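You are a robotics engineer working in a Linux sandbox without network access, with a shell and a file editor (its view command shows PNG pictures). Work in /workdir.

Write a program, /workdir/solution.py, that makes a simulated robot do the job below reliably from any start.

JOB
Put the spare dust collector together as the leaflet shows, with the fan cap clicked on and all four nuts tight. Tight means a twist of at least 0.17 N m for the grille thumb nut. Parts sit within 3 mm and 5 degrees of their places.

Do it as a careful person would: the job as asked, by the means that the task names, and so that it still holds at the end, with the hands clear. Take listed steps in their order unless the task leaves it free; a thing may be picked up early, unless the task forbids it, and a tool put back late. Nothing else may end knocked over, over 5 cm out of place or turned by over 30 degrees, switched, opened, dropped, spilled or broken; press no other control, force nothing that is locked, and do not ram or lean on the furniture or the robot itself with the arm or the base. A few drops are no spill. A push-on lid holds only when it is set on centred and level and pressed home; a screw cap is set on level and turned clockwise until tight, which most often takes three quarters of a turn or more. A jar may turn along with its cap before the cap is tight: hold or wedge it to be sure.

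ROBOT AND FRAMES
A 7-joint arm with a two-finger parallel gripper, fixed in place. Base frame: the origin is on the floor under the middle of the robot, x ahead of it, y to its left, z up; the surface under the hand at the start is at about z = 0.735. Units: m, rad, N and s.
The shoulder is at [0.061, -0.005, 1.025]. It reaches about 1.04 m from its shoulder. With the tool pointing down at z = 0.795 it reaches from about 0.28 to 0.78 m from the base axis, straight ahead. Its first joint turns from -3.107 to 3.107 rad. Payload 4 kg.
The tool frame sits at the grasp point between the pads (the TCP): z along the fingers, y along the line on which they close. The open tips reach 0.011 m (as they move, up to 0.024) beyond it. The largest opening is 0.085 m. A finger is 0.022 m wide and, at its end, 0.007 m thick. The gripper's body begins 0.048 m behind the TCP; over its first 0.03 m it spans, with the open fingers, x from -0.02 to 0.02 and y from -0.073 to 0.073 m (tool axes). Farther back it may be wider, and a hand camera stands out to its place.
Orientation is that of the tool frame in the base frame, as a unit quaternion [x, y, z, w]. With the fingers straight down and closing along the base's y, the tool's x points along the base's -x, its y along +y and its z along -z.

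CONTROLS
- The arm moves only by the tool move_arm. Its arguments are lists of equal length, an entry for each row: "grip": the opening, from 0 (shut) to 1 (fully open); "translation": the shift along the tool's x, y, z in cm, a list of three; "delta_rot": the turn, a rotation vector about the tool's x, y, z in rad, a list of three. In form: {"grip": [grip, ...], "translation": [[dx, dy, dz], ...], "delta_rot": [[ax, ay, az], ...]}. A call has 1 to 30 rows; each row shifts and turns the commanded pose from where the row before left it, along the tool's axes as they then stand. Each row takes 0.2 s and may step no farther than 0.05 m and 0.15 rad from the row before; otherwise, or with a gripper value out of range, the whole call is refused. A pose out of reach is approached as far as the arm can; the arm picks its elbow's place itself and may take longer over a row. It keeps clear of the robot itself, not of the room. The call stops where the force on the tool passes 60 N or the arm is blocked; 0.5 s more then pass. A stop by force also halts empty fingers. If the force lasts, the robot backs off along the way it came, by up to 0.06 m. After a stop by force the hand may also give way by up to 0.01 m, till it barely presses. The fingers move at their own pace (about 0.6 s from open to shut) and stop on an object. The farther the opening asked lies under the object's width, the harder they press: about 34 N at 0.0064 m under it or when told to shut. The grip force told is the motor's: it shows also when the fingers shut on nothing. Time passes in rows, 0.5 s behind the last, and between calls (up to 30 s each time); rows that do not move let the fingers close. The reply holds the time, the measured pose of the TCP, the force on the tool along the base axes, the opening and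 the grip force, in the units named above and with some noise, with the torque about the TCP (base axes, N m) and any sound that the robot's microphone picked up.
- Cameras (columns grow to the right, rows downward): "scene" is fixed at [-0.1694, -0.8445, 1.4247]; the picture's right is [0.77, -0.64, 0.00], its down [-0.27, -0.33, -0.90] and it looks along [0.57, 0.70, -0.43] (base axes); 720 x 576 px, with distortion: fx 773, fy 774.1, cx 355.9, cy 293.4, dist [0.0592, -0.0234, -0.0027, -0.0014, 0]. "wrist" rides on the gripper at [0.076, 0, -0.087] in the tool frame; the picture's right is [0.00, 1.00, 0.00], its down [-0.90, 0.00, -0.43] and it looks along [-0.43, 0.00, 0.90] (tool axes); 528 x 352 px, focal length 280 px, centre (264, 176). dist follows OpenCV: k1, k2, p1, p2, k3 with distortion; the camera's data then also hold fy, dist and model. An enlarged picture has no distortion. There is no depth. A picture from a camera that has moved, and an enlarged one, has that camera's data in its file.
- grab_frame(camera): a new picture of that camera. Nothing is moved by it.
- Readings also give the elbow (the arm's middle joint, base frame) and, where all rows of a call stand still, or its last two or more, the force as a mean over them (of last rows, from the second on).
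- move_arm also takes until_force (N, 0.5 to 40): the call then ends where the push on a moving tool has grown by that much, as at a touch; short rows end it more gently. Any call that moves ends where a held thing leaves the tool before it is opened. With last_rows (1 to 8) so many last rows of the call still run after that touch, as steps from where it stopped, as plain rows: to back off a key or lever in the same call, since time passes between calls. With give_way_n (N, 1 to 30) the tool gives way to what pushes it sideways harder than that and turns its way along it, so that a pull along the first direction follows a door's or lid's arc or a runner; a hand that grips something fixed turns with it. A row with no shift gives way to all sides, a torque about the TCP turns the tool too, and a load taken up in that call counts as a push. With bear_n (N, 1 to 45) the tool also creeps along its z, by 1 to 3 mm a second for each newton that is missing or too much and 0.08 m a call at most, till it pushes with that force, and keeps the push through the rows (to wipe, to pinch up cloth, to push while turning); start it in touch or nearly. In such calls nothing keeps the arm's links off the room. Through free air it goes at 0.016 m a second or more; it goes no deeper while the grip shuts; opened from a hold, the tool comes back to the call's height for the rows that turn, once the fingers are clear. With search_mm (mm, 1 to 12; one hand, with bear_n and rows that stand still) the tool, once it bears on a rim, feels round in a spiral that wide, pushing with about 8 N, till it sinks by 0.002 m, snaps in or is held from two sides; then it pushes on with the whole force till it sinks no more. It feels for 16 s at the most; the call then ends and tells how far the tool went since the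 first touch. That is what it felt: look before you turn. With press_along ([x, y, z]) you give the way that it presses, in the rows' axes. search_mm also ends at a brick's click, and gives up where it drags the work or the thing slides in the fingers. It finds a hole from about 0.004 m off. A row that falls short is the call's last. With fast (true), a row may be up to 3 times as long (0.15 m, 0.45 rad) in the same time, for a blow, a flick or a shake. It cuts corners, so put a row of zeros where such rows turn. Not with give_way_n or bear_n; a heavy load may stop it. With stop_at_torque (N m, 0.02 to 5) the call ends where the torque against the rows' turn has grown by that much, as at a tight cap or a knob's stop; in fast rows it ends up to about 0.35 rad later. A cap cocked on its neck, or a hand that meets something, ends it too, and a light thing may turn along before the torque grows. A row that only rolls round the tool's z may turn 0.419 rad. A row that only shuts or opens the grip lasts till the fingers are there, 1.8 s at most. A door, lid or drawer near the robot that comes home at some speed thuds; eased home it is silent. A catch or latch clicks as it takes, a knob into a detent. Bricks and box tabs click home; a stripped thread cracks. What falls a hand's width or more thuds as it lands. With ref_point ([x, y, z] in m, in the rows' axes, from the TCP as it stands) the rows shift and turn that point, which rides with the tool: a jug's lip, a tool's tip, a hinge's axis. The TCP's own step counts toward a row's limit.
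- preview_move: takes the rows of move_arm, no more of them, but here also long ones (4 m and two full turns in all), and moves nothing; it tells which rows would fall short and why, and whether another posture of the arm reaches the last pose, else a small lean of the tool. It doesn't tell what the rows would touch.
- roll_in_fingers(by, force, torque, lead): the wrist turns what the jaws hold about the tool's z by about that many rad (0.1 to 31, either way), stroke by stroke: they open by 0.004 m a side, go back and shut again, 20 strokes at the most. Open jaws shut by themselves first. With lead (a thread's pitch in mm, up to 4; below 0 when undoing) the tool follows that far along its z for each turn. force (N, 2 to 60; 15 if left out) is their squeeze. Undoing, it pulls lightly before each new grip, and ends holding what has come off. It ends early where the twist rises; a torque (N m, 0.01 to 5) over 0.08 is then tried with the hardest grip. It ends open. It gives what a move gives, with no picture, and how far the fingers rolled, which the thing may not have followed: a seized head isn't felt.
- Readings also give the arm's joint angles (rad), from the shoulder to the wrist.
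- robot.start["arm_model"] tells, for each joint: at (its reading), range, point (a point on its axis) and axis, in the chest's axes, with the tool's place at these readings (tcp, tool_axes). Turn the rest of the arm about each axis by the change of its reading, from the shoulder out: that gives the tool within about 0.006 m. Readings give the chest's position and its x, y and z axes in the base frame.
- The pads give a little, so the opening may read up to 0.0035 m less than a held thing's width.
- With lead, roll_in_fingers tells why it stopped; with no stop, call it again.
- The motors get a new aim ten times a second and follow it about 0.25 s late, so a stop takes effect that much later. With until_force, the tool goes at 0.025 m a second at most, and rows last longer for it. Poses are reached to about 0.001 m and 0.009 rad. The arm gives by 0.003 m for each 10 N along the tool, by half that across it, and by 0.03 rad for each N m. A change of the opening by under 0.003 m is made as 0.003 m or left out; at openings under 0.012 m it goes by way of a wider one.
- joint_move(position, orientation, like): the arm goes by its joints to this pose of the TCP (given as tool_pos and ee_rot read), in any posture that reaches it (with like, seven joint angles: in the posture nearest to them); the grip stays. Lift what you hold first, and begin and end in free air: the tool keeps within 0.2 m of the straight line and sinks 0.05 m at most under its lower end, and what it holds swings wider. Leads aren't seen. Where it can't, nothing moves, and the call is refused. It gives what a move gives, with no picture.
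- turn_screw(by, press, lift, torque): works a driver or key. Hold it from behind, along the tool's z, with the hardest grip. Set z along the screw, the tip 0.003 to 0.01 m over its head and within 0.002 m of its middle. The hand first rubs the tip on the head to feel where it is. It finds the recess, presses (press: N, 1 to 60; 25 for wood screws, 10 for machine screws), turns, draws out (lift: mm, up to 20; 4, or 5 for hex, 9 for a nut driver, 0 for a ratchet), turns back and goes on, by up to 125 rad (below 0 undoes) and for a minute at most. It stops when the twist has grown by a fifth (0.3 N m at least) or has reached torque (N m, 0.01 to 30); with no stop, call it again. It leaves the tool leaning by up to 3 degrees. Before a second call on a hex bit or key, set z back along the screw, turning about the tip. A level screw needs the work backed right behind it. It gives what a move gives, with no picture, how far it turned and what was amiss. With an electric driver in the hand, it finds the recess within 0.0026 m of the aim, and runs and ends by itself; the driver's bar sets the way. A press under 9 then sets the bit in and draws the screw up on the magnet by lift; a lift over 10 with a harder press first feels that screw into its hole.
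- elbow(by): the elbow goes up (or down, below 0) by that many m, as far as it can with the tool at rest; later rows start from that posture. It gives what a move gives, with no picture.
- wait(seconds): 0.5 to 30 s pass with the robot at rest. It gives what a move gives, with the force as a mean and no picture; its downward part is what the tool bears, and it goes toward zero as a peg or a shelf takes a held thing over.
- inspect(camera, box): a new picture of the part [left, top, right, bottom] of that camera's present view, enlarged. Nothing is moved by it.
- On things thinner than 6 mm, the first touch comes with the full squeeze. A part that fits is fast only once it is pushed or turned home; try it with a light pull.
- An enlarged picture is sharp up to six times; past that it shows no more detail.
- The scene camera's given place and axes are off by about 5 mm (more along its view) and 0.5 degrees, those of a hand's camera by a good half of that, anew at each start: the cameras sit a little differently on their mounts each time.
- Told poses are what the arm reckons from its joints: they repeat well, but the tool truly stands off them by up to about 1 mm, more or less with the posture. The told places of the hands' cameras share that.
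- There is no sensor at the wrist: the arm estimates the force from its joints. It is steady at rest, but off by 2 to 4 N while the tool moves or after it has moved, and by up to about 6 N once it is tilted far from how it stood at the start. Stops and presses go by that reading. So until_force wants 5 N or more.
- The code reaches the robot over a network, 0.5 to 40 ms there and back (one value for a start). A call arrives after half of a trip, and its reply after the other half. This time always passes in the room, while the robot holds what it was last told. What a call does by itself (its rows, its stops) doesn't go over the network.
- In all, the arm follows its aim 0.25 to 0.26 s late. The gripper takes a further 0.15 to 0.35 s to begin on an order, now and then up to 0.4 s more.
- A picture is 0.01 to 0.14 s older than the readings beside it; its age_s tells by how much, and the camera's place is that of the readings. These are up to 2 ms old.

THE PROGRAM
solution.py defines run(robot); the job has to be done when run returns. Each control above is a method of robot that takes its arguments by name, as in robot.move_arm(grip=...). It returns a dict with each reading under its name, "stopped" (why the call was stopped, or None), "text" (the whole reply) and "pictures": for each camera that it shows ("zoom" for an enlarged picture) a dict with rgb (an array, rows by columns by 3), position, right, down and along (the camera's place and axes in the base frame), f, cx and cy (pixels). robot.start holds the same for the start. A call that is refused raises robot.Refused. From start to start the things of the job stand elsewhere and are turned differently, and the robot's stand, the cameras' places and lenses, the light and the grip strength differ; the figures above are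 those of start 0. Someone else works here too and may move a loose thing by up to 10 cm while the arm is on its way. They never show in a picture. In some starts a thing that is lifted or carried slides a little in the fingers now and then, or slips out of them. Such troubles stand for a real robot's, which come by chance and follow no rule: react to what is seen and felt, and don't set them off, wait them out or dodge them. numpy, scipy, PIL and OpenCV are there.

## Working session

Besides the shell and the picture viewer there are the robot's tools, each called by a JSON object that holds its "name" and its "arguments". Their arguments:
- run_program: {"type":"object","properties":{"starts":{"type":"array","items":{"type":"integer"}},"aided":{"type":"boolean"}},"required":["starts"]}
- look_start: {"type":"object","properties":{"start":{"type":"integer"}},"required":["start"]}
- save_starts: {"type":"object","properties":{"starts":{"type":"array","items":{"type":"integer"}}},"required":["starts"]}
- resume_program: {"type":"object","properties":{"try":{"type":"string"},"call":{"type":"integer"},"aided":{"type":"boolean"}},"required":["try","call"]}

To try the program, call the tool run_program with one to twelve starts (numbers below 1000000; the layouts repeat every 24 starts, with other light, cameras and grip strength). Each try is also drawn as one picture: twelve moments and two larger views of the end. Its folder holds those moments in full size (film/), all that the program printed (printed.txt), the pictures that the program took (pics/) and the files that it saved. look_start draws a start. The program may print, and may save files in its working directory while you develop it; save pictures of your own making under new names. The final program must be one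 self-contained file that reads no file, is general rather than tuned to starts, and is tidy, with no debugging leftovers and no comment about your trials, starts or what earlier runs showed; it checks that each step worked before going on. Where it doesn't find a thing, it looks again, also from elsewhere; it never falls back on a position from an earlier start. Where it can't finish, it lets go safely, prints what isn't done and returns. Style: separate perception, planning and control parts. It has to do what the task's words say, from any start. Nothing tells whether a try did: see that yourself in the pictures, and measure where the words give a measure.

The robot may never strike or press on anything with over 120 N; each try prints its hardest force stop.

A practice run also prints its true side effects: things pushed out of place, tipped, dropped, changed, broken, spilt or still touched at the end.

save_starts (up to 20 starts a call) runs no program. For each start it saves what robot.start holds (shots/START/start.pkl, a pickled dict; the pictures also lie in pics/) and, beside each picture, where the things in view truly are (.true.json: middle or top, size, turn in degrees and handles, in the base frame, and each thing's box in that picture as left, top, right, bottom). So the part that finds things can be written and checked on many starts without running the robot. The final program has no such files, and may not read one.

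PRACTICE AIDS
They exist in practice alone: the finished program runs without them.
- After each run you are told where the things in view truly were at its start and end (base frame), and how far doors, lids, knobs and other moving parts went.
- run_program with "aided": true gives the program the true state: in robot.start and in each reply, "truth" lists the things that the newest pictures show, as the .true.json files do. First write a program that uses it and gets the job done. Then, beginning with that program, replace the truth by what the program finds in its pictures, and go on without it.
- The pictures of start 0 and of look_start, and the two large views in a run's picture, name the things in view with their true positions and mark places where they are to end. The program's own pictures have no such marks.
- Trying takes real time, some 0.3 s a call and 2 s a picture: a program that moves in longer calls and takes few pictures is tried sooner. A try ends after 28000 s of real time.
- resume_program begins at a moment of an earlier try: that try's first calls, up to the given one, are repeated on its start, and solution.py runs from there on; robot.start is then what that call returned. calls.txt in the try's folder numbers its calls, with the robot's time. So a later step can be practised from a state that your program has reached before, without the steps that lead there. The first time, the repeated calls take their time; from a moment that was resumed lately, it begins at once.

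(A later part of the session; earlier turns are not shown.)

```bash
cd /workdir; cat src/f_find.py src/e_part.py
```

```text
def ground_point(view, pixel, height):
    ray = view.rays(pixel)
    return view.camera.p + ray * (height - view.camera.p[2]) / min(ray[2], -0.5)


def proposals(kind, view, ground, limit, tilt=(0.0, 0.0)):
    """Scores and poses, best first, at which the upper edges of a kind, so tilted, fit the picture."""
    attitude = kind.lying(tilt)
    rows = kind.visible_edges(attitude.inverse()((0.0, 0.0, 0.4)))
    rows = np.c_[attitude(rows[:, :3]), rows[:, 3:6] @ attitude.R.T]
    face, span = (np.median(rows[:, 2]), 12 * MM) if any(tilt) else (kind.face, 6 * MM)
    rows = rows[np.abs(rows[:, 2] - face) < span]
    rows = rows[np.random.default_rng(0).permutation(len(rows))[:72]]
    radius = np.hypot(rows[:, 0], rows[:, 1]).max() if any(tilt) else kind.radius

    height = ground + face
    centre = ground_point(view, view.size / 2, height)
    plane = Pose(centre, yawed(math.atan2(view.camera.R[1, 0], view.camera.R[0, 0])) @ np.diag([1, -1, -1]))
    pixel = norm(centre - view.camera.p) / view.f
    cell = max(pixel, min(radius / 20, 2.5 * MM))
    outline = plane.inverse()([ground_point(view, view.size * corner, height)
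                               for corner in ((0, 0), (1, 0), (1, 1), (0, 1))])[:, :2]
    pad = math.ceil(radius / cell) + 1
    low = np.maximum(outline.min(0), -0.35) - pad * cell
    size = ((np.minimum(outline.max(0), 0.35) + pad * cell - low) / cell).astype(int)
    grid = np.stack([*np.meshgrid(*(low[k] + cell * np.arange(size[k]) for k in (0, 1))),
                     np.zeros(size[::-1])], -1)
    pixels = view.project(plane(grid)).astype(np.float32)
    nearness = []
    for distances in view.distances:
        near = np.exp(-(distances * pixel / (1.3 * cell)) ** 2).astype(np.float32)
        near -= 0.6 * cv2.blur(near, (int(12 * cell / pixel),) * 2)
        nearness.append(cv2.remap(near, pixels, None, cv2.INTER_LINEAR, borderValue=0.2))

    yaws = np.arange(0, math.tau if any(tilt) else max(kind.period, 1e-3), 2 * cell / radius)
    best = np.full(size[::-1] - 2 * pad, -np.inf, np.float32)
    best_yaw = np.zeros_like(best)
    for yaw in yaws:
        rotation = (plane.R.T @ yawed(yaw))[:2]
        offsets = pad + np.round(rows[:, :3] @ rotation.T / cell).astype(int)
        score = np.zeros_like(best)
        for (x, y), k in zip(offsets, direction_bins((rows[:, 3:6] @ rotation.T)[:, ::-1] * (-1, 1))):
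            score += nearness[k][y:y + best.shape[0], x:x + best.shape[1]]
        best_yaw[score > best] = yaw
        best = np.maximum(best, score)
    best /= len(rows)
    poses = []
    while len(poses) < limit and best.max() > 0.33:
        y, x = np.unravel_index(best.argmax(), best.shape)
        place = Pose.flat(*plane(grid[y + pad, x + pad])[:2], ground, best_yaw[y, x])
        poses.append((best[y, x], place @ attitude))
        cv2.circle(best, (int(x), int(y)), int(0.7 * kind.half.min() / cell), 0, -1)
    return poses


TONES = {"dark": lambda r, g, b: r + g + b < 2.0,
         "light": lambda r, g, b: r + g + b > 2.2,
         "red": lambda r, g, b: r > 1.15 * max(g, b) and r > 0.7,
         "teal": lambda r, g, b: g > 1.08 * r}


def has_tones(kind, pose, view, others=()):
    """Whether a part is in view and has its tones wherever the others leave it free."""
    on_side = abs(pose.R[2, 2]) < 0.85
    for tone, points in ({kind.body: kind.core} if on_side else kind.tones).items():
        points = pose(points)
        free = points[view.shows(points, others)]
        if not view.shows(points).any():
            return False
        if tone and len(free) and not TONES[tone](*np.median(view.colours(free), axis=0) / view.white):
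            return False
    return True


def way_up(kind, pose, view, others):
    """Over 0 if hollows, or the lack of them, show that the pose has the right side up; else under 0."""
    eye, votes = unit(pose.inverse()(view.camera.p)), []
    height, sign = (0.0, 1) if eye[2] < 0 else (kind.height, -1)
    for *hollow, limit in kind.hollows:
        inside, around = (pose(points * MM + height * UP) for points in hollow)
        if abs(eye[2]) > 0.25 and view.shows(np.vstack([inside, around]), others).all():
            shade = np.percentile(view.colours(inside)[:, 0], 30) / np.median(view.colours(around)[:, 0])
            votes.append(sign * np.clip((limit - shade) / 0.18, -1, 1) * abs(eye[2]))
    return np.mean(votes) if votes else 0.0


class Sighting(Part):
    """Something in a picture that may be a part."""

    def __init__(self, kind, found, view):
        super().__init__(kind, found.pose, found.covariance + spread(1, 0.5))
        self.merit = found.support + 0.3 * found.share
        self.eye = view.camera.p

    def clashes(self, part):
        """Whether it lies in a part's place, or behind that part."""
        local = part.pose.inverse()
        points = local(self.pose(self.kind.skin * (0.8, 0.8, 1)))[:, :2]
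        corner = min(part.kind.half.min(), part.kind.blocks[0].radius)
        inside = ((Block.depth(points, part.kind.half, corner) < 0)
                  & (np.hypot(points[:, 0], points[:, 1]) < part.kind.radius))
        face = local(self.pose([(0, 0, self.kind.face)]))
        return inside.any() or part.kind.hides(face, local(self.eye), 0.0).any()


def resting(kind, shift, height=2.5):
    """Covariance of a part that lies on the table, a tray or, if it is wide, partly on a rim."""
    tilt = 2.0 if kind.radius > 40 * MM else 0.4
    return spread((shift, shift, height), (tilt, tilt, 4))


def sightings(kind, view, tilt=UPRIGHT):
    """All in a picture that has the edges and the tones of a kind of part, so tilted."""
    ground, doubt = (7, 5) if kind is GRILLE else (2, 2.5)
    least = {CAP: 0.87, REST: 0.8, MOTOR: 0.65}.get(kind, 0.57) if tilt == UPRIGHT else 0.72
    limit = kind.count + (6 if kind.radius < 0.02 else 2)
    poses = [pose for _, pose in proposals(kind, view, TABLE + ground * MM, limit, tilt)]
    if kind is GRILLE:
        poses += [pose @ Pose(R=yawed(math.pi)) for pose in poses]
    matches = [match(kind, view, pose, resting(kind, 2, doubt)) for pose in poses]
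    return [Sighting(kind, found, view) for found in matches
            if found.support > least and found.share > 0.4 and has_tones(kind, found.pose, view)]


def tilts_of(kind):
    """The tilts at which a part that has fallen is looked for: lying flat, or leaning on something."""
    if kind.radius > 0.06:
        return [UPRIGHT] + [(x * 0.16, y * 0.16) for x, y in ((1, 0), (-1, 0), (0, 1), (0, -1))]
    steps = (0.3, 0.6) if kind.radius > 0.04 else (0.35, 0.75, 1.15)
    axes = ((1, 0), (0, 1)) if kind.period == math.pi else ((1, 0),)
    leaning = [(x * step, y * step) for x, y in axes for step in steps]
    return [tilt for tilt in kind.tilts if tilt != FLIPPED] + leaning


def settled(part, others, gap=5 * MM):
    """Whether a part rests on the table or on the others, without reaching into them."""
    skin = part.pose(part.kind.skin)
    gaps = np.min([skin[:, 2] - TABLE] + [kind.distance(pose.inverse()(skin)) for kind, pose in others], 0)
    touches = [part.kind.distance((part.pose.inverse() @ pose)(kind.skin)).min() for kind, pose in others]
    return min([gaps.min() - 3 * MM, *touches]) < gap and (gaps < -4 * MM).mean() < 0.05


def agreed(kind, pose, covariance, views, others):
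    """A model laid on several views in turn: how well they show its edges (0 to 1), and the part."""
    part = Part(kind, pose, covariance)
    for view in views:
        found = match(kind, view, part.pose, part.covariance + spread(0.5, 0.5), others)
        if found.support > 0.35:
            part.fuse(found, view)
        elif view is views[0]:
            return 0.0, part
    checks = [match(kind, view, part.pose, spread(0.4, 0.5), others) for view in views]
    return (sum(found.support * found.share for found in checks)
            / sum(0.3 + 0.7 * found.share for found in checks)), part


def suspects(kind, views, others):
    """Up to four places, best first, where the views show what may be a part, however it lies."""
    top = max([TABLE + 3 * MM] + [pose((0, 0, other.height))[2] for other, pose in others])
    guesses = [guess for ground in np.arange(TABLE + 2 * MM, top, 14 * MM) for tilt in tilts_of(kind)
               for guess in proposals(kind, views[0], ground, 3 + kind.count, tilt)]
    tried, fits, chosen = [], [], []
    for _, pose in sorted(guesses, key=lambda guess: -guess[0]):
        offsets = [pose.inverse() @ other for other in tried]
        if (len(tried) < 60 and not any(norm(off.p) < 5 * MM and off.tilt < 0.2 for off in offsets)
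                and views[0].shows(pose(kind.skin), others).mean() > 0.3
                and has_tones(kind, pose, views[0], others)):
            tried.append(pose)
            fits.append(agreed(kind, pose, spread((2, 2, 7), (7, 7, 5)), views, others))
    for merit, part in sorted(fits, key=lambda fit: -fit[0]):
        if (merit > 0.48 and settled(part, others, 12 * MM)
                and all(norm(part.middle - other.middle) > 12 * MM for other in chosen)):
            chosen.append(part)
    return chosen[:4]


def likeliest(kind, pose, views, others):
    """The merit and the part that views agree on near a pose: either way up, flat rather than leaning."""
    fits = []
    for guess in [pose, kind.upturned(pose)] if FLIPPED in kind.tilts else [pose]:
        merit, part = agreed(kind, guess, spread((3, 3, 4), (5, 5, 4)), views, others)
        fits.append((merit, part))
        like, lying = kind.steady(part.pose)
        off = like @ lying.inverse()
        if off.tilt < 0.45:
            level = Pose.flat(*part.middle[:2], TABLE + 2 * MM, off.yaw) @ lying
            merit, part = agreed(kind, level, spread((1.5, 1.5, 2.5), (0.4, 0.4, 4)), views, others)
            fits.append((merit + 0.04, part))

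    def rank(fit):
        votes = sum(way_up(kind, fit[1].pose, view, others) for view in views)
        return fit[0] + 0.1 * votes - 0.004 * fit[1].pose.tilt

    merit, part = max([fit for fit in fits if settled(fit[1], others)] or [(0.0, part)], key=rank)
    part.pose = kind.steady(part.pose)[0]
    return merit, part


def wall_sign(wall, view):
    """+1 if the wall on a housing pose's -y side bears the switch, -1 if it has vents, else 0."""
    row = wall(np.array([(x, -80, 32) for x in np.arange(-50, 50, 0.5)]) * MM)
    switch = wall(np.array([(x, -80, z) for x in (54, 56, 58) for z in (30, 33, 36)]) * MM)
    facing = -unit(view.camera.p - switch[0]) @ wall.R[:, 1]
    if facing < 0.13 or not view.shows(np.vstack([row, switch])).all():
        return 0
    colours = view.colours(row)
    red, green, _ = np.median(view.colours(switch), axis=0) / colours.mean(0)
    grey = colours.mean(1)
    stripes = abs(np.exp(2j * math.pi * np.arange(len(grey)) / 15.5) @ (grey / grey.mean() - 1)) / len(grey)
    return int(red > 1.3 * green) - int(stripes > 0.025)


def stereo_points(left, right):
    """Points in space that two views both show."""
    features = [cv2.SIFT_create().detectAndCompute(view.image.mean(2).astype(np.uint8), None)
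                for view in (left, right)]
    if min(len(keys) for keys, _ in features) < 10:
        return np.zeros((0, 3))
    pairs = cv2.BFMatcher().knnMatch(features[0][1], features[1][1], k=2)
    pixels = np.array([(features[0][0][best.queryIdx].pt, features[1][0][best.trainIdx].pt)
                       for best, other in pairs if best.distance < 0.7 * other.distance]).reshape(-1, 2, 2)
    first, second = left.rays(pixels[:, 0]), right.rays(pixels[:, 1])
    base, normal = right.camera.p - left.camera.p, np.cross(first, second)
    depth = (np.cross(base, second) * normal).sum(1) / np.maximum((normal ** 2).sum(1), 1e-9)
    good = (np.abs(unit(normal) @ base) < 3 * MM) & (depth > 0.1) & (depth < 0.7)
    return (left.camera.p + first * depth[:, None])[good]


def leaflet_stand(points):
    """A block round the leaning board on which most of the points lie, or None."""
    points, board = points[points[:, 2] > TABLE + 15 * MM], []
    random = np.random.default_rng(0)
    for _ in range(400 if len(points) > 30 else 0):
        a, b, c = random.choice(points, 3, replace=False)
        normal = unit(np.cross(b - a, c - a))
        near = points[np.abs((points - a) @ normal) < 4 * MM]
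        if 0.15 < abs(normal[2]) < 0.8 and len(near) > len(board):
            board = near
    if len(board) < 30:
        return None
    board = board[(np.linalg.norm(board[:, None] - board, axis=2) < 40 * MM).sum(1) > 3]
    middle = board.mean(0)
    normal = np.linalg.svd(board - middle)[2][2]
    normal *= np.sign(normal[2])
    across = unit(np.cross(UP, normal))
    slope = np.cross(normal, across)
    foot = Pose(middle - slope * (middle[2] - TABLE) / slope[2], np.c_[across, slope, normal])
    span = foot.inverse()(board)[:, 0] / MM
    low, high = min(span.min() - 35, span.max() - 400), max(span.max() + 35, span.min() + 400)
    return Block(((high - low) / 2, 175), 0, (-60, 2), place=foot @ Pose(((low + high) / 2 * MM, 0.17, 0)))


class Ground:
    """A map of the table: 0 where it was seen smooth, 1 at edges such as a tray's rim, 2 unseen.

    `known` lists points that are known to lie over the table.
    """

    CELL, CORNER = 2 * MM, np.array([0.0, -1.0])

    def __init__(self):
        self.map = np.full((1000, 550), 2, np.uint8)
        self.known = []

    def cells(self, points):
        cells = np.round((np.asarray(points)[..., :2] - self.CORNER) / self.CELL).astype(int)
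        cells = np.clip(cells, 0, np.array(self.map.shape[::-1]) - 1)
        return cells[..., 1], cells[..., 0]

    def add(self, view):
        edges = (view.distances.min(0) < 2.5).astype(np.uint8)
        edges[-12:] = 2
        lens = np.array([[view.f, 0, view.centre[0]], [0, view.f, view.centre[1]], [0, 0, 1]])
        plane = view.camera.inverse() @ Pose(np.r_[self.CORNER, TABLE + 7 * MM])
        seen = cv2.warpPerspective(edges, lens @ np.c_[plane.R[:, :2] * self.CELL, plane.p],
                                   self.map.shape[::-1], flags=cv2.INTER_NEAREST | cv2.WARP_INVERSE_MAP,
                                   borderValue=2)
        self.map = np.minimum(self.map, seen)

    def spans(self, point, margin=0.0):
        """Whether a point lies among the known ones, if there are any, or a hand's width before them."""
        if not self.known:
            return True
        low, high = np.min(self.known, 0) - (0.08, 0, 0), np.max(self.known, 0)
        return bool(((low - margin < point) & (point < high + margin))[:2].all())

    def roughness(self, points):
        return float(self.map[self.cells(points)].mean())

    def mark(self, points):
        """Note that something was met at these places."""
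        self.map[self.cells(points)] = 8


class Part:
    """A part with its estimated pose and the covariance of that estimate."""

    def __init__(self, kind, pose, covariance):
        self.kind, self.pose, self.covariance = kind, pose, covariance
        self.fitted = False

    @property
    def middle(self):
        return self.pose(self.kind.middle)

    @property
    def fallen(self):
        return self.pose.tilt > 0.3

    def carry(self, motion):
        frame = np.kron(np.eye(2), motion.R)
        self.pose, self.covariance = motion @ self.pose, frame @ self.covariance @ frame.T

    def noise(self, found, view):
        """Covariance of a match, with what a single picture gets wrong about depth and tilt."""
        ray = self.middle - view.camera.p
        size = max(self.kind.radius, self.kind.height / 4)
        depth = math.hypot(0.25, 0.08 * norm(ray) / size)
        return found.covariance + spread((0.15, 0.15, depth), math.hypot(0.1, 0.015 / size),
                                         turn_between(UP, unit(ray)))

    def surprise(self, found, view):
        """How many deviations a match lies from the estimate."""
        change = change_between(self.kind, self.pose, found.pose)
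        return math.sqrt(change @ np.linalg.solve(self.covariance + self.noise(found, view), change))

    def fuse(self, found, view):
        gain = self.covariance @ np.linalg.inv(self.covariance + self.noise(found, view))
        self.pose = nudged(self.kind, self.pose, gain @ change_between(self.kind, self.pose, found.pose))
        self.covariance = (np.eye(6) - gain) @ self.covariance
        self.covariance = (self.covariance + self.covariance.T) / 2


def calibrate(housing, sightings):
    """The camera's offset on its mount and the housing's pose, from views and their matches."""
    seen = [(view.told, view.camera.inverse() @ found.pose,
             np.linalg.cholesky(np.linalg.inv(found.covariance + spread(0.25, 0.04))).T)
            for view, found in sightings]

    def poses(values):
        return Pose(values[:3], turn(values[3:6])), nudged(HOUSING, housing, values[6:])

    def residuals(values):
        mount, pose = poses(values)
        misfits = [weight @ change_between(HOUSING, pose, told @ mount @ local)
                   for told, local, weight in seen]
        return np.r_[np.concatenate(misfits), values[:3] / (4 * MM), values[3:6] / 0.006,
                     (pose.p[2] - TABLE) / (0.4 * MM), pose.R[:2, 2] / 0.002]

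    return poses(least_squares(residuals, np.zeros(12), x_scale=1e-3, loss="soft_l1", f_scale=2).x)
```

```bash
cd /workdir; cat src/m_hand.py; cat dev/debug.py
```

```text
STROKE_SPIN = 2.6
SIDEWAYS_STIFFNESS = 3.0 / MM


class Hand:
    """Takes parts, carries them, sets them down and turns nuts."""

    def __init__(self, arm, scene, observer):
        self.arm, self.reach, self.scene, self.observer = arm, arm.reach, scene, observer
        self.held = self.grasp = self.anchor = self.origin = None

    def sync(self, tool):
        """Move the held part along with the tool."""
        if self.held is not None:
            self.held.carry(tool @ self.anchor.inverse())
            self.anchor = tool

    def holds(self):
        """Whether something keeps the fingers from closing as far as they were told to."""
        return self.held is not None and self.arm.squeeze > 5 and self.arm.width > self.arm.opening + 0.6 * MM

    def tool_for(self, place):
        """The tool pose that puts the held part at a place."""
        return place @ self.held.pose.inverse() @ self.anchor

    def approach(self, part, grasp):
        """Come over a part and measure it from as nearly above as keeps it in view."""
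        tool = hovering(part.pose @ grasp.tool, grasp.opening)
        ahead = np.interp(grasp.pitch, (-0.6, 0.0, 0.6, 1.0), (0.0, 0.7, 0.7, 0.0))
        above = self.reach.drawn_in(tool.shifted(ahead * (part.middle - tool(CAMERA.p)) * (1, 1, 0)))
        others = self.scene.near(above.p, 0.15)
        if min(self.scene.clearance(above.toward(tool, share), grasp.opening, others)
               for share in (0.0, 0.3, 0.6)) < 10 * MM:
            above = self.reach.drawn_in(above.raised(TRAVEL_HEIGHT + 25 * MM - above.p[2]))
        self.arm.travel(above)
        part.covariance = resting(part.kind, 3)
        found, view = self.observer.sight(part, part.covariance)
        if found.support < 0.6:
            raise Setback(f"the {part.kind.name} is not where it was")
        part.fuse(found, view)

    def take(self, part, grasp):
        self.arm.opening = grasp.opening
        if not part.fallen:
            self.approach(part, grasp)
        tool = part.pose @ grasp.tool
        over = hovering(tool, grasp.opening)
        self.arm.travel(over, max(over.p[2], self.arm.aim.p[2]))
        if not self.arm.follow([tool], 5 * MM, until_force=7):
            self.scene.ground.mark(footprints(tool, grasp.opening))
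            raise Setback(f"the fingers met something beside the {part.kind.name}")
        found, view = self.observer.sight(part, part.covariance + resting(part.kind, 2, 1))
        if found.support < 0.45:
            raise Setback(f"the {part.kind.name} is not between the fingers")
        part.fuse(found, view)
        self.held, self.grasp, self.anchor, self.origin = part, grasp, view.tool, tool
        miss = (part.pose @ grasp.tool).p - view.tool.p
        if norm(miss) > 1.2 * MM:
            self.origin = tool.shifted(miss)
            self.arm.follow([self.origin], 2 * MM, until_force=7)
            self.anchor = self.arm.pose
        self.arm.set_opening(grasp.grip.width - grasp.grip.squeeze)
        self.arm.snapped = False
        self.centre_held()
        if not self.holds() or self.arm.width > grasp.grip.width + 3 * MM + 10 * MM * abs(grasp.skew):
            self.let_go()
            self.scene.ground.mark(footprints(tool, grasp.opening))
            raise Setback(f"the fingers do not close on the {part.kind.name}")

    def centre_held(self):
        """The pads have pushed the part to their middle and squared it up."""
        part, tool = self.held, self.anchor
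        pinch = part.pose(self.grasp.pinch)
        across = part.pose.R @ self.grasp.square.R[:, 1]
        part.pose = part.pose.turned(turn_of(turn_between(across, tool.R[:, 1])), pinch)
        part.pose = part.pose.shifted(tool.R[:, 1] * ((tool.p - pinch) @ tool.R[:, 1]))
        loose = 1 + 20 * abs(self.grasp.skew)
        part.covariance = part.covariance + loose ** 2 * spread((0.25, 0.4, 0.25), (0.4, 0.6, 0.6), tool.R)

    def lift(self):
        self.arm.follow([self.arm.aim.raised(20 * MM)], 8 * MM)
        self.check_held()

    def check_held(self):
        """Look at the part in the fingers and take note of how it sits there."""
        part = self.held
        self.sync(self.arm.pose)
        view = self.arm.picture(part.pose(part.kind.skin), 8 * MM)
        self.sync(view.tool)
        for scale in (1, 2.5):
            slide = scale ** 2 * spread((2.5, 0.7, 3.5), (1.5, 5, 2), view.tool.R)
            found = self.observer.match(part, view, part.covariance + slide)
            if found.support > 0.6:
                break
        if found.support < 0.45 or not self.holds():
            raise Setback(f"the {part.kind.name} has left the fingers")
        if part.surprise(found, view) > 3.5:
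            part.covariance = part.covariance + slide
        part.fuse(found, view)

    def carry(self, place):
        """Bring the held part to a place, low over the other things so that a fall would be short."""
        kind = self.held.kind
        hanging = self.anchor.p[2] - self.held.pose(kind.skin)[:, 2].min()
        height = HOVER_HEIGHT + 8 * MM + 0.15 * kind.radius + hanging
        try:
            self.arm.travel(self.tool_for(place), height, self.held)
        finally:
            self.sync(self.arm.pose)

    def move(self, place):
        """Bring the held part straight to a place nearby."""
        arrived = self.arm.follow([self.reach.drawn_in(self.tool_for(place))], 15 * MM, 0.08)
        self.sync(self.arm.pose)
        if not arrived:
            raise Setback(f"the {self.held.kind.name} was stopped on its way")

    def lower(self, place, marks, force=7):
        """Go down to a place, slowly past the marked heights. Returns the height that is left."""
        target = self.tool_for(place)
        height, poses = self.arm.aim.p[2] - target.p[2], []
        while height > -1.5 * MM:
            slow = any(-4 * MM < height - mark < 7 * MM for mark in marks)
            height = max(height - (1.5 if slow else 5) * MM, -1.5 * MM)
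            poses.append(target.raised(height))
        self.arm.follow(poses, until_force=force)
        self.sync(self.arm.pose)
        return self.arm.pose.p[2] - target.p[2]

    def feel_for(self, place):
        """Feel round for the seat on whose rim the held part stands. Returns the height that is left."""
        self.arm.rest(3, bear_n=8, search_mm=3, press_along=(-self.arm.aim.R[2]).tolist())
        self.sync(self.arm.pose)
        return self.held.pose.p[2] - place.p[2]

    def let_go(self, back=0.0):
        """Open the fingers and leave, first backward by so much if the part is to topple."""
        self.arm.set_opening(max(self.grasp.grip.width, self.arm.width) + 6 * MM)
        self.held = None
        if back:
            self.arm.follow([self.reach.drawn_in(self.arm.aim @ Pose((0, 0, -back)))], 10 * MM)
        self.rise(60 * MM)

    def rise(self, height):
        self.arm.follow([self.reach.drawn_in(self.arm.aim.raised(share * height))
                         for share in (0.15, 0.35, 0.65, 1.0)])

    def put_back(self):
        """Set what the fingers may still hold down where it was taken."""
        if self.holds():
            self.carry((self.origin @ self.anchor.inverse() @ self.held.pose).raised(30 * MM))
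            self.arm.follow([self.origin], 2 * MM, until_force=7)
            self.sync(self.arm.pose)
            self.let_go()
        self.held = None

    def press(self, point):
        """Push on a point with the shut fingertips, harder and harder until something snaps."""
        spin = self.reach.lean_and_spin(self.arm.aim)[1]
        tool = self.reach.upright(point + tip_reach(0) * UP, np.clip(spin, -2.3, 2.3))
        self.arm.travel(tool.raised(60 * MM), tool.p[2] + 60 * MM)
        self.arm.set_opening(0)
        self.arm.follow([tool.raised(10 * MM)])
        self.arm.rest(3)
        unloaded = self.arm.force
        self.arm.follow([tool.raised(-5 * MM)], MM, until_force=7)
        self.arm.rest(3)
        for _ in range(14):
            push = self.arm.force - unloaded
            if self.arm.snapped or self.arm.stopped or push[2] > 49:
                break
            step = np.r_[push[:2] / SIDEWAYS_STIFFNESS, -(5 if push[2] < 35 else 2.5) * MM]
            self.arm.rows([self.arm.aim.shifted(step * share) for share in (0.5, 1, 1, 1)], free=False)
        self.arm.follow([tool.raised(15 * MM)], 10 * MM)
        self.rise(60 * MM)

    def roll(self, angle, swing=0.41):
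        """Turn the tool about its own axis, clockwise from above for an angle over 0."""
        count = math.ceil(abs(angle) / swing)
        if not self.arm.rows([self.arm.aim @ Pose(R=yawed(angle * (k + 1) / count)) for k in range(count)]):
            raise Setback("the hand was stopped in its turn")

    def straddle(self, stud):
        """Come down with open fingers round the nut on a stud."""
        self.arm.opening = 36 * MM
        self.arm.travel(self.reach.drawn_in(screwing_pose(self.reach, stud, STROKE_SPIN, 25 * MM)))

    def run_down(self, stud, strokes):
        """Turn a nut with a light grip, which slips once the nut is down."""
        if not self.arm.follow([screwing_pose(self.reach, stud, STROKE_SPIN, MM)], 4 * MM, until_force=7):
            raise Setback("the fingers met something beside the nut")
        for _ in range(strokes):
            self.arm.set_opening(21.5 * MM)
            self.arm.follow([screwing_pose(self.reach, stud, STROKE_SPIN)])
            self.roll(2 * STROKE_SPIN)
            self.arm.set_opening(32 * MM)
            self.arm.follow([screwing_pose(self.reach, stud, -STROKE_SPIN, MM)])
            self.roll(-2 * STROKE_SPIN)

    def tighten(self, stud):
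        """Give a nut a last twist with the hardest grip. Returns whether that met the torque."""
        self.arm.follow([screwing_pose(self.reach, stud, STROKE_SPIN)])
        self.arm.set_opening(0)
        self.roll(0.4, 0.1)
        self.arm.set_opening(32 * MM)
        self.arm.order("roll_in_fingers", by=0.6, torque=0.24, lead=1.0)
        self.arm.opening = 36 * MM
        return "rose to the torque" in self.arm.text


# ---- dev only ----
import pickle, time, functools
np.set_printoptions(suppress=True, linewidth=200, precision=2)
TK={'dust collector housing':HOUSING,'fan motor':MOTOR,'fan wheel':FAN,'fan cap':CAP,'wrist rest':REST,'pleated filter':FILTER,'grille thumb nut':NUT,'spacer sleeve':SLEEVE,'filter frame':FRAME,'slotted grille':GRILLE}
def tpose(t): return Pose.flat(t['centre'][0],t['centre'][1],t['foot_top_z'][0] if t['tilt']<1 else t['centre'][2]-0.009,np.radians(t['yaw']))
DEV={'n':0,'pic':0,'truth':None,'t':0}
def fmt(p): return f'[{p.p[0]*1000:.1f} {p.p[1]*1000:.1f} {(p.p[2]-TABLE)*1000:.1f} y{math.degrees(p.yaw):.1f} t{math.degrees(p.tilt):.1f}]'
LOG=open('log.txt','w'); T0=time.time()
def say(*a): print(f'#{DEV["n"]} t{DEV["t"]:.0f} r{time.time()-T0:.0f}',*a,file=LOG,flush=True)
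_read=Arm.read
def read(self,reply):
    _read(self,reply); DEV['t']=reply['t']; DEV['reply']=reply
    extra=[l for l in self.text.split('\n') if l.split(':')[0] not in('t','tool_pos','ee_rot','wrist_force','moment','width','finger_force','joint angles','elbow','chest position','chest axes','mean force','stops so far',"joints allow a turn about the tool's z of")]
    if extra and not reply.get('pictures'): say('   TEXT',' / '.join(extra)[:400],'F',self.force,'w',round(self.width*1000,1),*(['q',self.joints,'elbow',self.elbow] if 'leant' in self.text or 'reach' in self.text else []))
Arm.read=read
_picture=Arm.picture
def picture(self,*a,**k):
    v=_picture(self,*a,**k); DEV['pic']+=1; v.n=DEV['n']
    pickle.dump(dict(pic={k:x for k,x in DEV['last']['pictures']['zoom'].items() if k!='rgb'},mount=(self.mount.p,self.mount.R),seat=(self.seat.p,self.seat.R),width=self.width,truth=DEV['last'].get('truth')),open(f'v{v.n:03d}.pkl','wb'))
    return v
Arm.picture=picture
_omatch=Observer.match
def omatch(self,part,view,search):
    f=_omatch(self,part,view,search)
    c=change_between(part.kind,part.pose,f.pose)
    say(f'  match v{view.n} {part.kind.name}: sup {f.support:.2f} share {f.share:.2f} d',c[:3]*1000,np.degrees(c[3:]),'surprise %.1f'%(part.surprise(f,view) if f.covariance is not None else -1),fmt(f.pose))
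    im=np.ascontiguousarray(view.image[...,::-1].astype(np.uint8))
    others=[(o.kind,o.pose) for o in self.scene.near(part.middle,0.13,[part])]
    P,px,n,sh=model_edges(part.kind,f.pose,view,others)
    if len(P):
        off,g=view.nearest_edges(px,n,3.0)
        for p,gg,o in zip(px,g,off): cv2.circle(im,tuple(np.round(p*8).astype(int)),7,(0,200,0) if gg and abs(o)<1.8 else (0,0,255),-1,cv2.LINE_AA,3)
    cv2.putText(im,f'{view.n} {part.kind.name} {f.support:.2f}',(4,14),0,0.5,(255,0,255),1,cv2.LINE_AA)
    cv2.imwrite(f'm{view.n:03d}_{part.kind.name.split()[-1]}.jpg',im)
    pickle.dump(dict(kind=part.kind.name,guess=(part.pose.p,part.pose.R),search=search,found=(f.pose.p,f.pose.R),others=[(k.name,p.p,p.R) for k,p in others]),open(f'm{view.n:03d}_{part.kind.name.split()[-1]}.pkl','wb'))
    return f
Observer.match=omatch
def traced(cls,name,show=None):
    fn=getattr(cls,name)
    @functools.wraps(fn)
    def w(self,*a,**k):
        try: r=fn(self,*a,**k)
        except Setback as e:
            say(f'{name} SETBACK',e); raise
        say(name,show(self,r,*a,**k) if show else '')
        return r
    setattr(cls,name,w)
traced(Hand,'take',lambda s,r,part,g:f'{part.kind.name} from tilt {math.degrees(part.pose.tilt):.0f} pitch {math.degrees(g.pitch):.0f} skew {math.degrees(g.skew):.0f} at {g.grip.at*1000} w {s.arm.width*1000:.1f} ff {DEV["reply"]["finger_force"]} in-hand offset {(g.square@s.anchor.inverse()@part.pose).p*1000} {np.degrees(turn_of((g.square@s.anchor.inverse()@part.pose).R))} q {s.arm.joints}')
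def truth_near(kind,p):
    c=[t for t in DEV['truth'] or [] if TK.get(t['name']) is kind]
    if not c: return ''
    t=min(c,key=lambda t:norm(np.array(t['centre'])-p)); return f"TRUE {np.array(t['centre'])*1000-(0,0,735)} foot {t['foot_top_z'][0]*1000-735:.0f} yaw {t['yaw']} tilt {t['tilt']}"
traced(Job,'install',lambda s,r,seat:f'DONE {seat.kind.name} {fmt(seat.part.pose)} '+truth_near(seat.kind,seat.part.middle))
traced(Job,'screw',lambda s,r,seat:f'DONE {fmt(s.fitted(HOUSING).pose)} '+truth_near(NUT,seat.part.middle)+' '+truth_near(HOUSING,seat.part.middle))
traced(Hand,'let_go',lambda s,r,*a:f'lean {math.degrees(math.acos(-s.arm.pose.R[2,2])):.0f}')
traced(Job,'fetch',lambda s,r,parts:f'{r}')
traced(Job,'find_housing',lambda s,r:f'{fmt(s.fitted(HOUSING).pose)} mount {s.arm.mount.p*1000} stand {s.scene.stand and (s.scene.stand.place.p,s.scene.stand.half,np.degrees(s.scene.stand.place.tilt))}')
traced(Job,'find_parts',lambda s,r:(pickle.dump(dict(parts=[(p.kind.name,p.pose.p,p.pose.R) for p in s.scene.parts],ground=s.scene.ground.map,stand=s.scene.stand and (s.scene.stand.place.p,s.scene.stand.place.R,s.scene.stand.half)),open('scene.pkl','wb')),' '.join(f'{p.kind.name[-4:]}{fmt(p.pose)}' for p in s.scene.parts))[1])
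traced(Job,'bring_housing_near',lambda s,r:fmt(s.fitted(HOUSING).pose))
traced(Observer,'seek_assembly'); traced(Observer,'examine',lambda s,r,p:f'{r[0]:.2f} {p.kind.name} mid {r[1].middle*1000-(0,0,735)} y{math.degrees(r[1].pose.yaw):.0f} t{math.degrees(r[1].pose.tilt):.0f} '+truth_near(p.kind,p.middle)); traced(Hand,'put_back'); traced(Arm,'unwind',lambda s,r:f'{s.joints}')
traced(Hand,'press',lambda s,r,p:f'{s.arm.snapped}'); traced(Job,'click'); traced(Hand,'feel_for',lambda s,r,p:f'left {r*1000:.1f}'); traced(Hand,'tighten',lambda s,r,p:f'{r}'); traced(Hand,'run_down',lambda s,r,*a:f'q {s.arm.joints}')
traced(Hand,'roll',lambda s,r,a,*b:f'{a:.1f} F {s.arm.force} Mz {DEV["reply"]["moment"][2]:.2f} sw {s.reach.swivel(s.arm.pose,s.arm.elbow)[0]:.2f} w {s.arm.width*1000:.1f} ff {DEV["reply"]["finger_force"]}')
traced(Observer,'trace',lambda s,r,kind,p,g:f'{r} {len(g)} {kind.name} near {p*1000} '+('' if r else truth_near(kind,p)))
_suspects=suspects
def suspects(kind,views,others):
    pickle.dump(dict(kind=kind.name,views=[v.n for v in views],others=[(k.name,p.p,p.R) for k,p in others],truth=DEV['truth']),open(f'loc{views[0].n:03d}.pkl','wb'))
    return _suspects(kind,views,others)
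_likeliest=likeliest
def likeliest(kind,pose,views,others):
    pickle.dump(dict(kind=kind.name,pose=(pose.p,pose.R),views=[v.n for v in views],others=[(k.name,p.p,p.R) for k,p in others],truth=DEV['truth']),open(f'lik{views[0].n:03d}.pkl','wb'))
    return _likeliest(kind,pose,views,others)
_order=Arm.order
def order(self,name,**k):
    q=self.joints; p=self.pose; t=DEV['t']; sw=self.reach.swivel(self.pose,self.elbow); _order(self,name,**k)
    if name=='elbow': say('elbow',k,'swivel %.2f -> %.2f'%(sw[0],self.reach.swivel(self.pose,self.elbow)[0]),q[:3],self.joints[:3],'moved %.1f'%(norm(self.pose.p-p.p)*1000),'dt %.1f'%(DEV['t']-t))
Arm.order=order
_do=Job.do
def do(self):
    try: _do(self)
    except Failure as e: say('FAILURE',e); raise
    except Exception:
        import traceback; say('CRASH',traceback.format_exc()); print('CRASH'); raise
Job.do=do
traced(Hand,'lower',lambda s,r,place,*a,**k:f'left {r*1000:.1f} F {s.arm.force} lateral {(s.held.pose.p-place.p)[:2]*1000}')

class Spy:
    def __init__(self,robot):
        self._r=robot; self.start=dict(robot.start); self.Refused=robot.Refused
        if 'wrist' not in self.start.get('pictures',{}): self.start['pictures']={'wrist':dict(rgb=np.zeros((352,528,3)),f=279.5,cx=264.,cy=176.)}
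    def __getattr__(self,name):
        fn=getattr(self._r,name)
        def w(**k):
            DEV['n']+=1; r=fn(**k); DEV['last']=r
            if r.get('pictures') and 'truth' in r: DEV['truth']=r['truth']
            return r
        return w
_init=Arm.__init__
Arm.__init__=lambda self,robot,scene:_init(self,Spy(robot),scene)
```

```bash
cd /workdir; cat src/k_arm.py; sed -n 1,172p src/c_models.py | sed -n 1,95p; cat tools/t_plan.py | head -40; cat tools/dev.py
```

```text
# =============================================================================
# Control
# =============================================================================

class Setback(Exception):
    """A step went wrong in a way that trying it anew may mend."""


class Arm:
    """Moves the tool along poses of the base frame and keeps the latest readings."""

    def __init__(self, robot, scene):
        self.robot, self.scene = robot, scene
        self.reach = Reach(robot.start)
        self.lens = robot.start["pictures"]["wrist"]
        self.seat, self.mount, self.pictures = CAMERA, Pose(), 0
        self.opening, self.snapped = OPENING, False
        self.read(robot.start)
        self.aim = self.pose

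    def call(self, name, **arguments):
        try:
            return getattr(self.robot, name)(**arguments)
        except self.robot.Refused as refusal:
            raise Setback(f"the robot refused a call ({refusal})") from refusal

    def read(self, reply):
        self.text = reply["text"]
        self.pose = Pose(reply["tool_pos"], Rotation.from_quat(reply["ee_rot"]).as_matrix())
        self.joints, self.elbow = np.array(reply["joint angles"]), np.array(reply["elbow"])
        self.width, self.squeeze = reply["width"], reply["finger_force"]
        self.force = np.array(reply.get("mean force", reply["wrist_force"]))
        self.stopped = reply.get("stopped") or ("out of reach" if "out of reach" in self.text else "")
        self.snapped |= any(line.startswith("heard") and ("snap" in line or "click" in line)
                            for line in self.text.splitlines())

    def rows(self, poses, free=True, **options):
        """One call that runs through the poses. Returns whether it ran to its end."""
        shifts, turns, last = [], [], self.aim
        for pose in poses:
            shifts.append((last.R.T @ (pose.p - last.p) * 100).tolist())
            turns.append(turn_of(last.R.T @ pose.R).tolist())
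            last = pose
        grip = float(np.clip(self.opening / OPENING, 0, 1))
        self.read(self.call("move_arm", grip=[grip] * len(poses), translation=shifts,
                            delta_rot=turns, **options))
        if self.stopped or "bear_n" in options:
            self.aim = self.pose
        elif options or not free or last is self.aim:
            self.aim = last
        else:
            # Rows add to a commanded pose that is never told: keep the record of it from drifting.
            self.aim = last.toward(self.pose, 0.25 if norm(self.pose.p - last.p) < 1.5 * MM else 0.85)
        return not self.stopped

    def follow(self, corners, step=30 * MM, swing=0.13, **options):
        """Go through the poses in rows of at most that step and swing."""
        poses, last = [], self.aim
        for corner in corners:
            count = max(1, math.ceil(norm(corner.p - last.p) / step - 1e-6),
                        math.ceil(norm(turn_of(last.R.T @ corner.R)) / swing - 1e-6))
            poses += [last.toward(corner, (k + 1) / count) for k in range(count)]
            last = corner
        return all(self.rows(poses[k:k + 30], **options) for k in range(0, len(poses), 30))

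    def travel(self, tool, height=TRAVEL_HEIGHT + 30 * MM, load=None):
        """Go to a pose by way of a height for the TCP."""
        for _ in range(2):
            if min(self.joints[1], self.joints[5]) < 0 and load is None:
                self.unwind()
            if self.follow(route(self.scene, self.reach, self.aim, tool, height, load), 48 * MM, 0.148):
                return self.raise_elbow()
            if self.stopped != "out of reach":
                break
            self.unwind()
        raise Setback("the arm was stopped on its way")

    def raise_elbow(self):
        """Bring the elbow, which strays as the tool turns, back up where it is clear of the room."""
        angle, height = self.reach.swivel(self.pose, self.elbow)
        if angle > 0.55:
            self.order("elbow", by=float(np.clip(height, 0.02, 0.3)))

    def unwind(self):
        """Rise well over the table and take the plain posture, elbow up, that the plans count on."""
        if self.pose.p[2] < TABLE + 0.24:
            self.follow([self.reach.drawn_in(self.aim.raised(rise))
                         for rise in np.linspace(0, TABLE + 0.24 - self.aim.p[2], 5)[1:]])
        for side, radius in itertools.product((0.0, 0.3, -0.3), (0.5, 0.6)):
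            point = self.reach.point(self.reach.bearing(self.pose.p) + side, radius, TABLE + 0.32)
            tool = self.reach.upright(point, math.copysign(1.5, self.joints[6]))
            with contextlib.suppress(Setback):
                return self.order("joint_move", position=tool.p.tolist(),
                                  orientation=Rotation.from_matrix(tool.R).as_quat().tolist(),
                                  like=self.reach.joints(tool).tolist())
            self.raise_elbow()
        raise Setback("the arm finds no way to its working posture")

    def rest(self, rows=2, **options):
        return self.rows([self.aim] * rows, **options)

    def set_opening(self, opening):
        self.opening = min(max(opening, 0.0), OPENING)
        self.rest(1)

    def order(self, name, **arguments):
        """One of the robot's own routines, after which the tool is held where it stands."""
        self.read(self.call(name, **arguments))
        self.aim = self.pose

    def picture(self, points=None, margin=0.0):
        """An enlarged picture that holds the points, or the widest one clear of the fingers."""
        size = np.array(self.lens["rgb"].shape[1::-1])
        middle, width = size * (0.5, 0.32), 0.636 * size[0]
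        if points is not None:
            local = (self.pose @ self.seat @ self.mount).inverse()(points)
            scale = self.lens["f"] / np.maximum(local[:, 2:], 0.02)
            pixels = (self.lens["cx"], self.lens["cy"]) + scale * local[:, :2]
            low = np.clip((pixels - margin * scale).min(0), 0, size)
            high = np.clip((pixels + margin * scale).max(0), 0, size)
            middle, width = (low + high) / 2, max(((high - low) / size).max(), 1 / 6) * size[0]
        extent = size * min(6 * math.ceil(width / 6), size[0]) // size[0]
        corner = np.clip(middle - extent / 2, 0, size - extent).astype(int)
        box = np.r_[corner, corner + extent].tolist()
        picture = self.call("inspect", camera="wrist", box=box)["pictures"]["zoom"]
        self.pictures += 1
        self.seat = self.seat.toward(self.pose.inverse() @ camera_pose(picture), 1 / (self.pictures + 2))
        return View(picture, self.mount, self.width, self.seat)


STUDS = [(61 * a, 61 * b) for a, b in CORNERS]

# Ways in which a part can lie, as rotation vectors (x, y).
UPRIGHT, FLIPPED = (0.0, 0.0), (math.pi, 0.0)
ON_EDGE, ON_SIDE, ON_SHAFT = (math.pi / 2, 0.0), (0.0, math.pi / 2), (2.35, 0.0)


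class Kind:
    """A kind of part: its blocks (origin in the middle of its underside) and how to tell it.

    `period` is the turn about its axis that maps it onto itself (0 for a round part), `face`
    the height of the edges by which it is spotted from above, and `tones` names the tone
    that it has at some points of its top. `falls` lists the other ways in which it can lie,
    `body` is the tone that it shows then, and `hollows` tell its underside from its top.
    """

    def __init__(self, name, count, period, face, blocks, falls=(), body=None, hollows=(), **tones):
        self.name, self.count, self.period, self.blocks = name, count, period, blocks
        self.tilts, self.body, self.hollows = (UPRIGHT, *falls), body, hollows
        self.face = face * MM
        self.tones = {tone: np.array(points) * MM for tone, points in tones.items()}
        corners = np.vstack([block.place(np.array([
            (a * block.half[0], b * block.half[1], height)
            for a, b in CORNERS for height in (block.low, block.high)])) for block in blocks])
        self.half = np.abs(corners[:, :2]).max(0)
        self.height = corners[:, 2].max()
        self.middle = np.array([0.0, 0.0, self.height / 2])
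        self.step = min(3.5 * MM, max(0.9 * MM, max(2 * self.half.max(), self.height) / 40))
        self.skin = np.vstack([block.skin() for block in blocks])
        self.radius = float(np.hypot(self.skin[:, 0], self.skin[:, 1]).max())
        centre = np.array([0.0, 0.0, blocks[0].high / 2])
        self.core = centre + 0.7 * (blocks[0].skin() - centre)

    def hides(self, points, eye, margin):
        hidden = np.zeros(len(points), bool)
        for block in self.blocks:
            hidden |= block.hides(points, eye, margin)
        return hidden

    def visible_edges(self, eye):
        rows = np.vstack([block.samples(eye, self.step) for block in self.blocks])
        lifted = rows[:, :3] + 0.3 * MM * unit(eye - rows[:, :3])
        return rows[~self.hides(lifted, eye, -0.12 * MM)]

    def distance(self, points):
        return np.min([block.distance(points) for block in self.blocks], axis=0)

    def lying(self, tilt):
        """The part turned by a rotation vector (x, y), resting on z = 0, its middle over the origin."""
        pose = Pose(R=turn([*tilt, 0.0]))
        return pose.shifted(-np.r_[pose(self.middle)[:2], pose(self.skin)[:, 2].min() * any(tilt)])

    def alike(self, pose, most=24):
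        """The poses in which the part fills the same room as in this one."""
        count = min(most, round(2 * math.pi / self.period)) if self.period else most
        return [pose @ Pose(R=yawed(2 * math.pi * k / count)) for k in range(count)]

    def nearest_like(self, pose, yaw):
        return min(self.alike(pose), key=lambda like: abs(wrap(like.yaw - yaw)))

    def upturned(self, pose):
        """The pose with top and underside swapped that has most nearly the same outline."""
        widest = self.skin[np.hypot(*self.skin[:, :2].T) > 0.8 * self.radius, 2]
        return pose @ Pose((0, 0, widest.min() + widest.max()), turn([*FLIPPED, 0]))

    def steady(self, pose):
        """The pose, told as its like that is nearest to a way of lying, and that way."""
        return min(((like, self.lying(tilt)) for like in self.alike(pose) for tilt in self.tilts),
                   key=lambda pair: round((pair[0] @ pair[1].inverse()).tilt, 6))


def circle(radius, height, count=8):
    return [(radius * math.cos(angle), radius * math.sin(angle), height)
            for angle in (np.arange(count) + 0.5) * 2 * math.pi / count]


def hole(x):
    """Points in a round hollow, points round it, and the share of their light under which it shows."""
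    return (*(np.array(circle(radius, 0, 12)) + (x, 0, 0) for radius in (2.2, 6.5)), 0.82)


def gap(side):
    """The same for the hollow between a filter's last pleat and its wall."""
    return (*(np.array([(x, side * y, 0) for x in (-10, 0, 10) for y in rows])
              for rows in ((44.5, 45, 45.5), range(30, 43))), 0.58)


HOUSING = Kind("housing", 1, math.pi / 2, 60.5, [
    Block(80, 12.5, (4, 60.5), bore=(76.5, 9.2)),
    Block(78, 10.5, (0, 11.6), edges=""),
    Block(78, 10.5, (11.5, 11.6), bore=(76.5, 9.2), edges="t"),
    Block(24.5, 5, (11.6, 19), bore=(20.5, 3.4), edges="TtB"),
    *[Block.disc(3, (11.6, 98.9), at, edges="TS", fillet=1.2) for at in STUDS]])
exec(open('/workdir/tools/dev.py').read())
def truth(s):
    f=sorted(glob.glob(f'/workdir/shots/{s}/pics/*scene*.true.json'))[0]
    T=json.load(open(f)); return T['things'] if isinstance(T,dict) else T
for s in map(int,sys.argv[1:]):
    st=pickle.load(open(f'/workdir/shots/{s}/start.pkl','rb')); reach=Reach(st); sc=Scene()
    sc.parts=[Part(TK[t['name']],tpose(t),spread(1,1)) for t in truth(s)]; sc.ground.map[:]=0
    f=f'runs/017_start{s}/scene.pkl'
    if os.path.exists(f): sc.ground.map=pickle.load(open(f,'rb'))['ground']
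    H=sc.of_kind(HOUSING,False)[0]; H.fitted=True; out=[]; t0=time.time()
    J=Job.__new__(Job); J.scene=sc; J.reach=reach; J.start=np.array(st['tool_pos'])
    sc.ground.known=[J.start,*(p.middle for p in sc.parts)]
    if not studs_in_reach(reach,H.pose):
        P=nearer_places(sc,reach,H); T=plan_transfer(sc,reach,H,level_moves(HOUSING,True),P[:1],0)
        out.append(f'DRAG {(P[0].p-H.pose.p)[:2]*1000} {np.degrees(wrap(P[0].yaw-H.pose.yaw)):.0f} '+(f'p{np.degrees(T.grasp.pitch):.0f} {T.grasp.grip.at*1000}' if T else 'NONE')); H.pose=P[0]
    def fetch(parts):
        for part in parts:
            spots=free_spots(sc,reach,part)
            T=plan_transfer(sc,reach,part,level_moves(part.kind,True),[Pose.flat(*spot,k*math.pi/6) for spot in spots for k in range(12)],0.06)
            if T: break
        else: raise Failure(f'NONE({len(spots)} spots)')
        out.append(f'[p{np.degrees(T.grasp.pitch):.0f} sk{np.degrees(T.grasp.skew):.0f} at{T.grasp.grip.at[0]*1000:.0f},{T.grasp.grip.at[1]*1000:.0f} r{reach.radius(T.place.p):.2f}]'); part.pose=T.place; return True
    J.fetch=fetch
    for seat in leaflet():
        c=sc.of_kind(seat.kind,False)
        if not c: out.append('?'); continue
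        try: part,T=J.choose(seat); out.append(f'{seat.kind.name[-4:]}{np.degrees(T.grasp.pitch):.0f}')
        except Failure as e: out.append(f'{seat.kind.name[-4:]} {e}'); part=c[0]
        part.pose=J.place_of(seat); part.fitted=True
    print(s,' '.join(out),f'{time.time()-t0:.0f}s',flush=True)
import sys,pickle,json,os,glob,time
sys.path.insert(0,'/workdir/tools')
from mont import montage
for f in sorted(glob.glob('/workdir/src/[a-y]_*.py')): exec(compile(open(f).read(),f,'exec'))
np.set_printoptions(suppress=True,linewidth=200,precision=2)
TK={'dust collector housing':HOUSING,'fan motor':MOTOR,'fan wheel':FAN,'fan cap':CAP,'wrist rest':REST,'pleated filter':FILTER,'grille thumb nut':NUT,'spacer sleeve':SLEEVE,'filter frame':FRAME,'slotted grille':GRILLE}
def tpose(t): return Pose.flat(t['centre'][0],t['centre'][1],t['foot_top_z'][0] if t['tilt']<1 else t['centre'][2]-0.009,np.radians(t['yaw']))
def draw(view,items,scale=2,others=()):
    im=cv2.resize(view.image[...,::-1].astype(np.uint8),None,fx=scale,fy=scale,interpolation=cv2.INTER_CUBIC)
    for kind,pose in items:
        P,px,n,sh=model_edges(kind,pose,view,others)
        if len(P)==0: continue
        off,f=view.nearest_edges(px,n,2.0)
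        for p,g,o in zip(px,f,off): cv2.circle(im,tuple(np.round((p+0.5)*scale*8-4).astype(int)),9,(0,200,0) if g and abs(o)<1.2 else (0,0,255),-1,cv2.LINE_AA,3)
    return im
from PIL import Image
def load_view(run,n):
    d=pickle.load(open(f'{run}/v{n:03d}.pkl','rb')); pic=dict(d['pic']); pic['rgb']=np.array(Image.open(sorted(glob.glob(f'{run}/pics/*_zoom.png'),key=lambda f:int(os.path.basename(f).split('_')[0]))[view_numbers(run).index(n)]).convert('RGB'))
    v=View(pic,Pose(*d['mount']),d['width'],Pose(*d['seat'])); v.n=n; v.truth=d.get('truth'); return v
def view_numbers(run): return sorted(int(os.path.basename(f)[1:-4]) for f in glob.glob(f'{run}/v*.pkl'))
```

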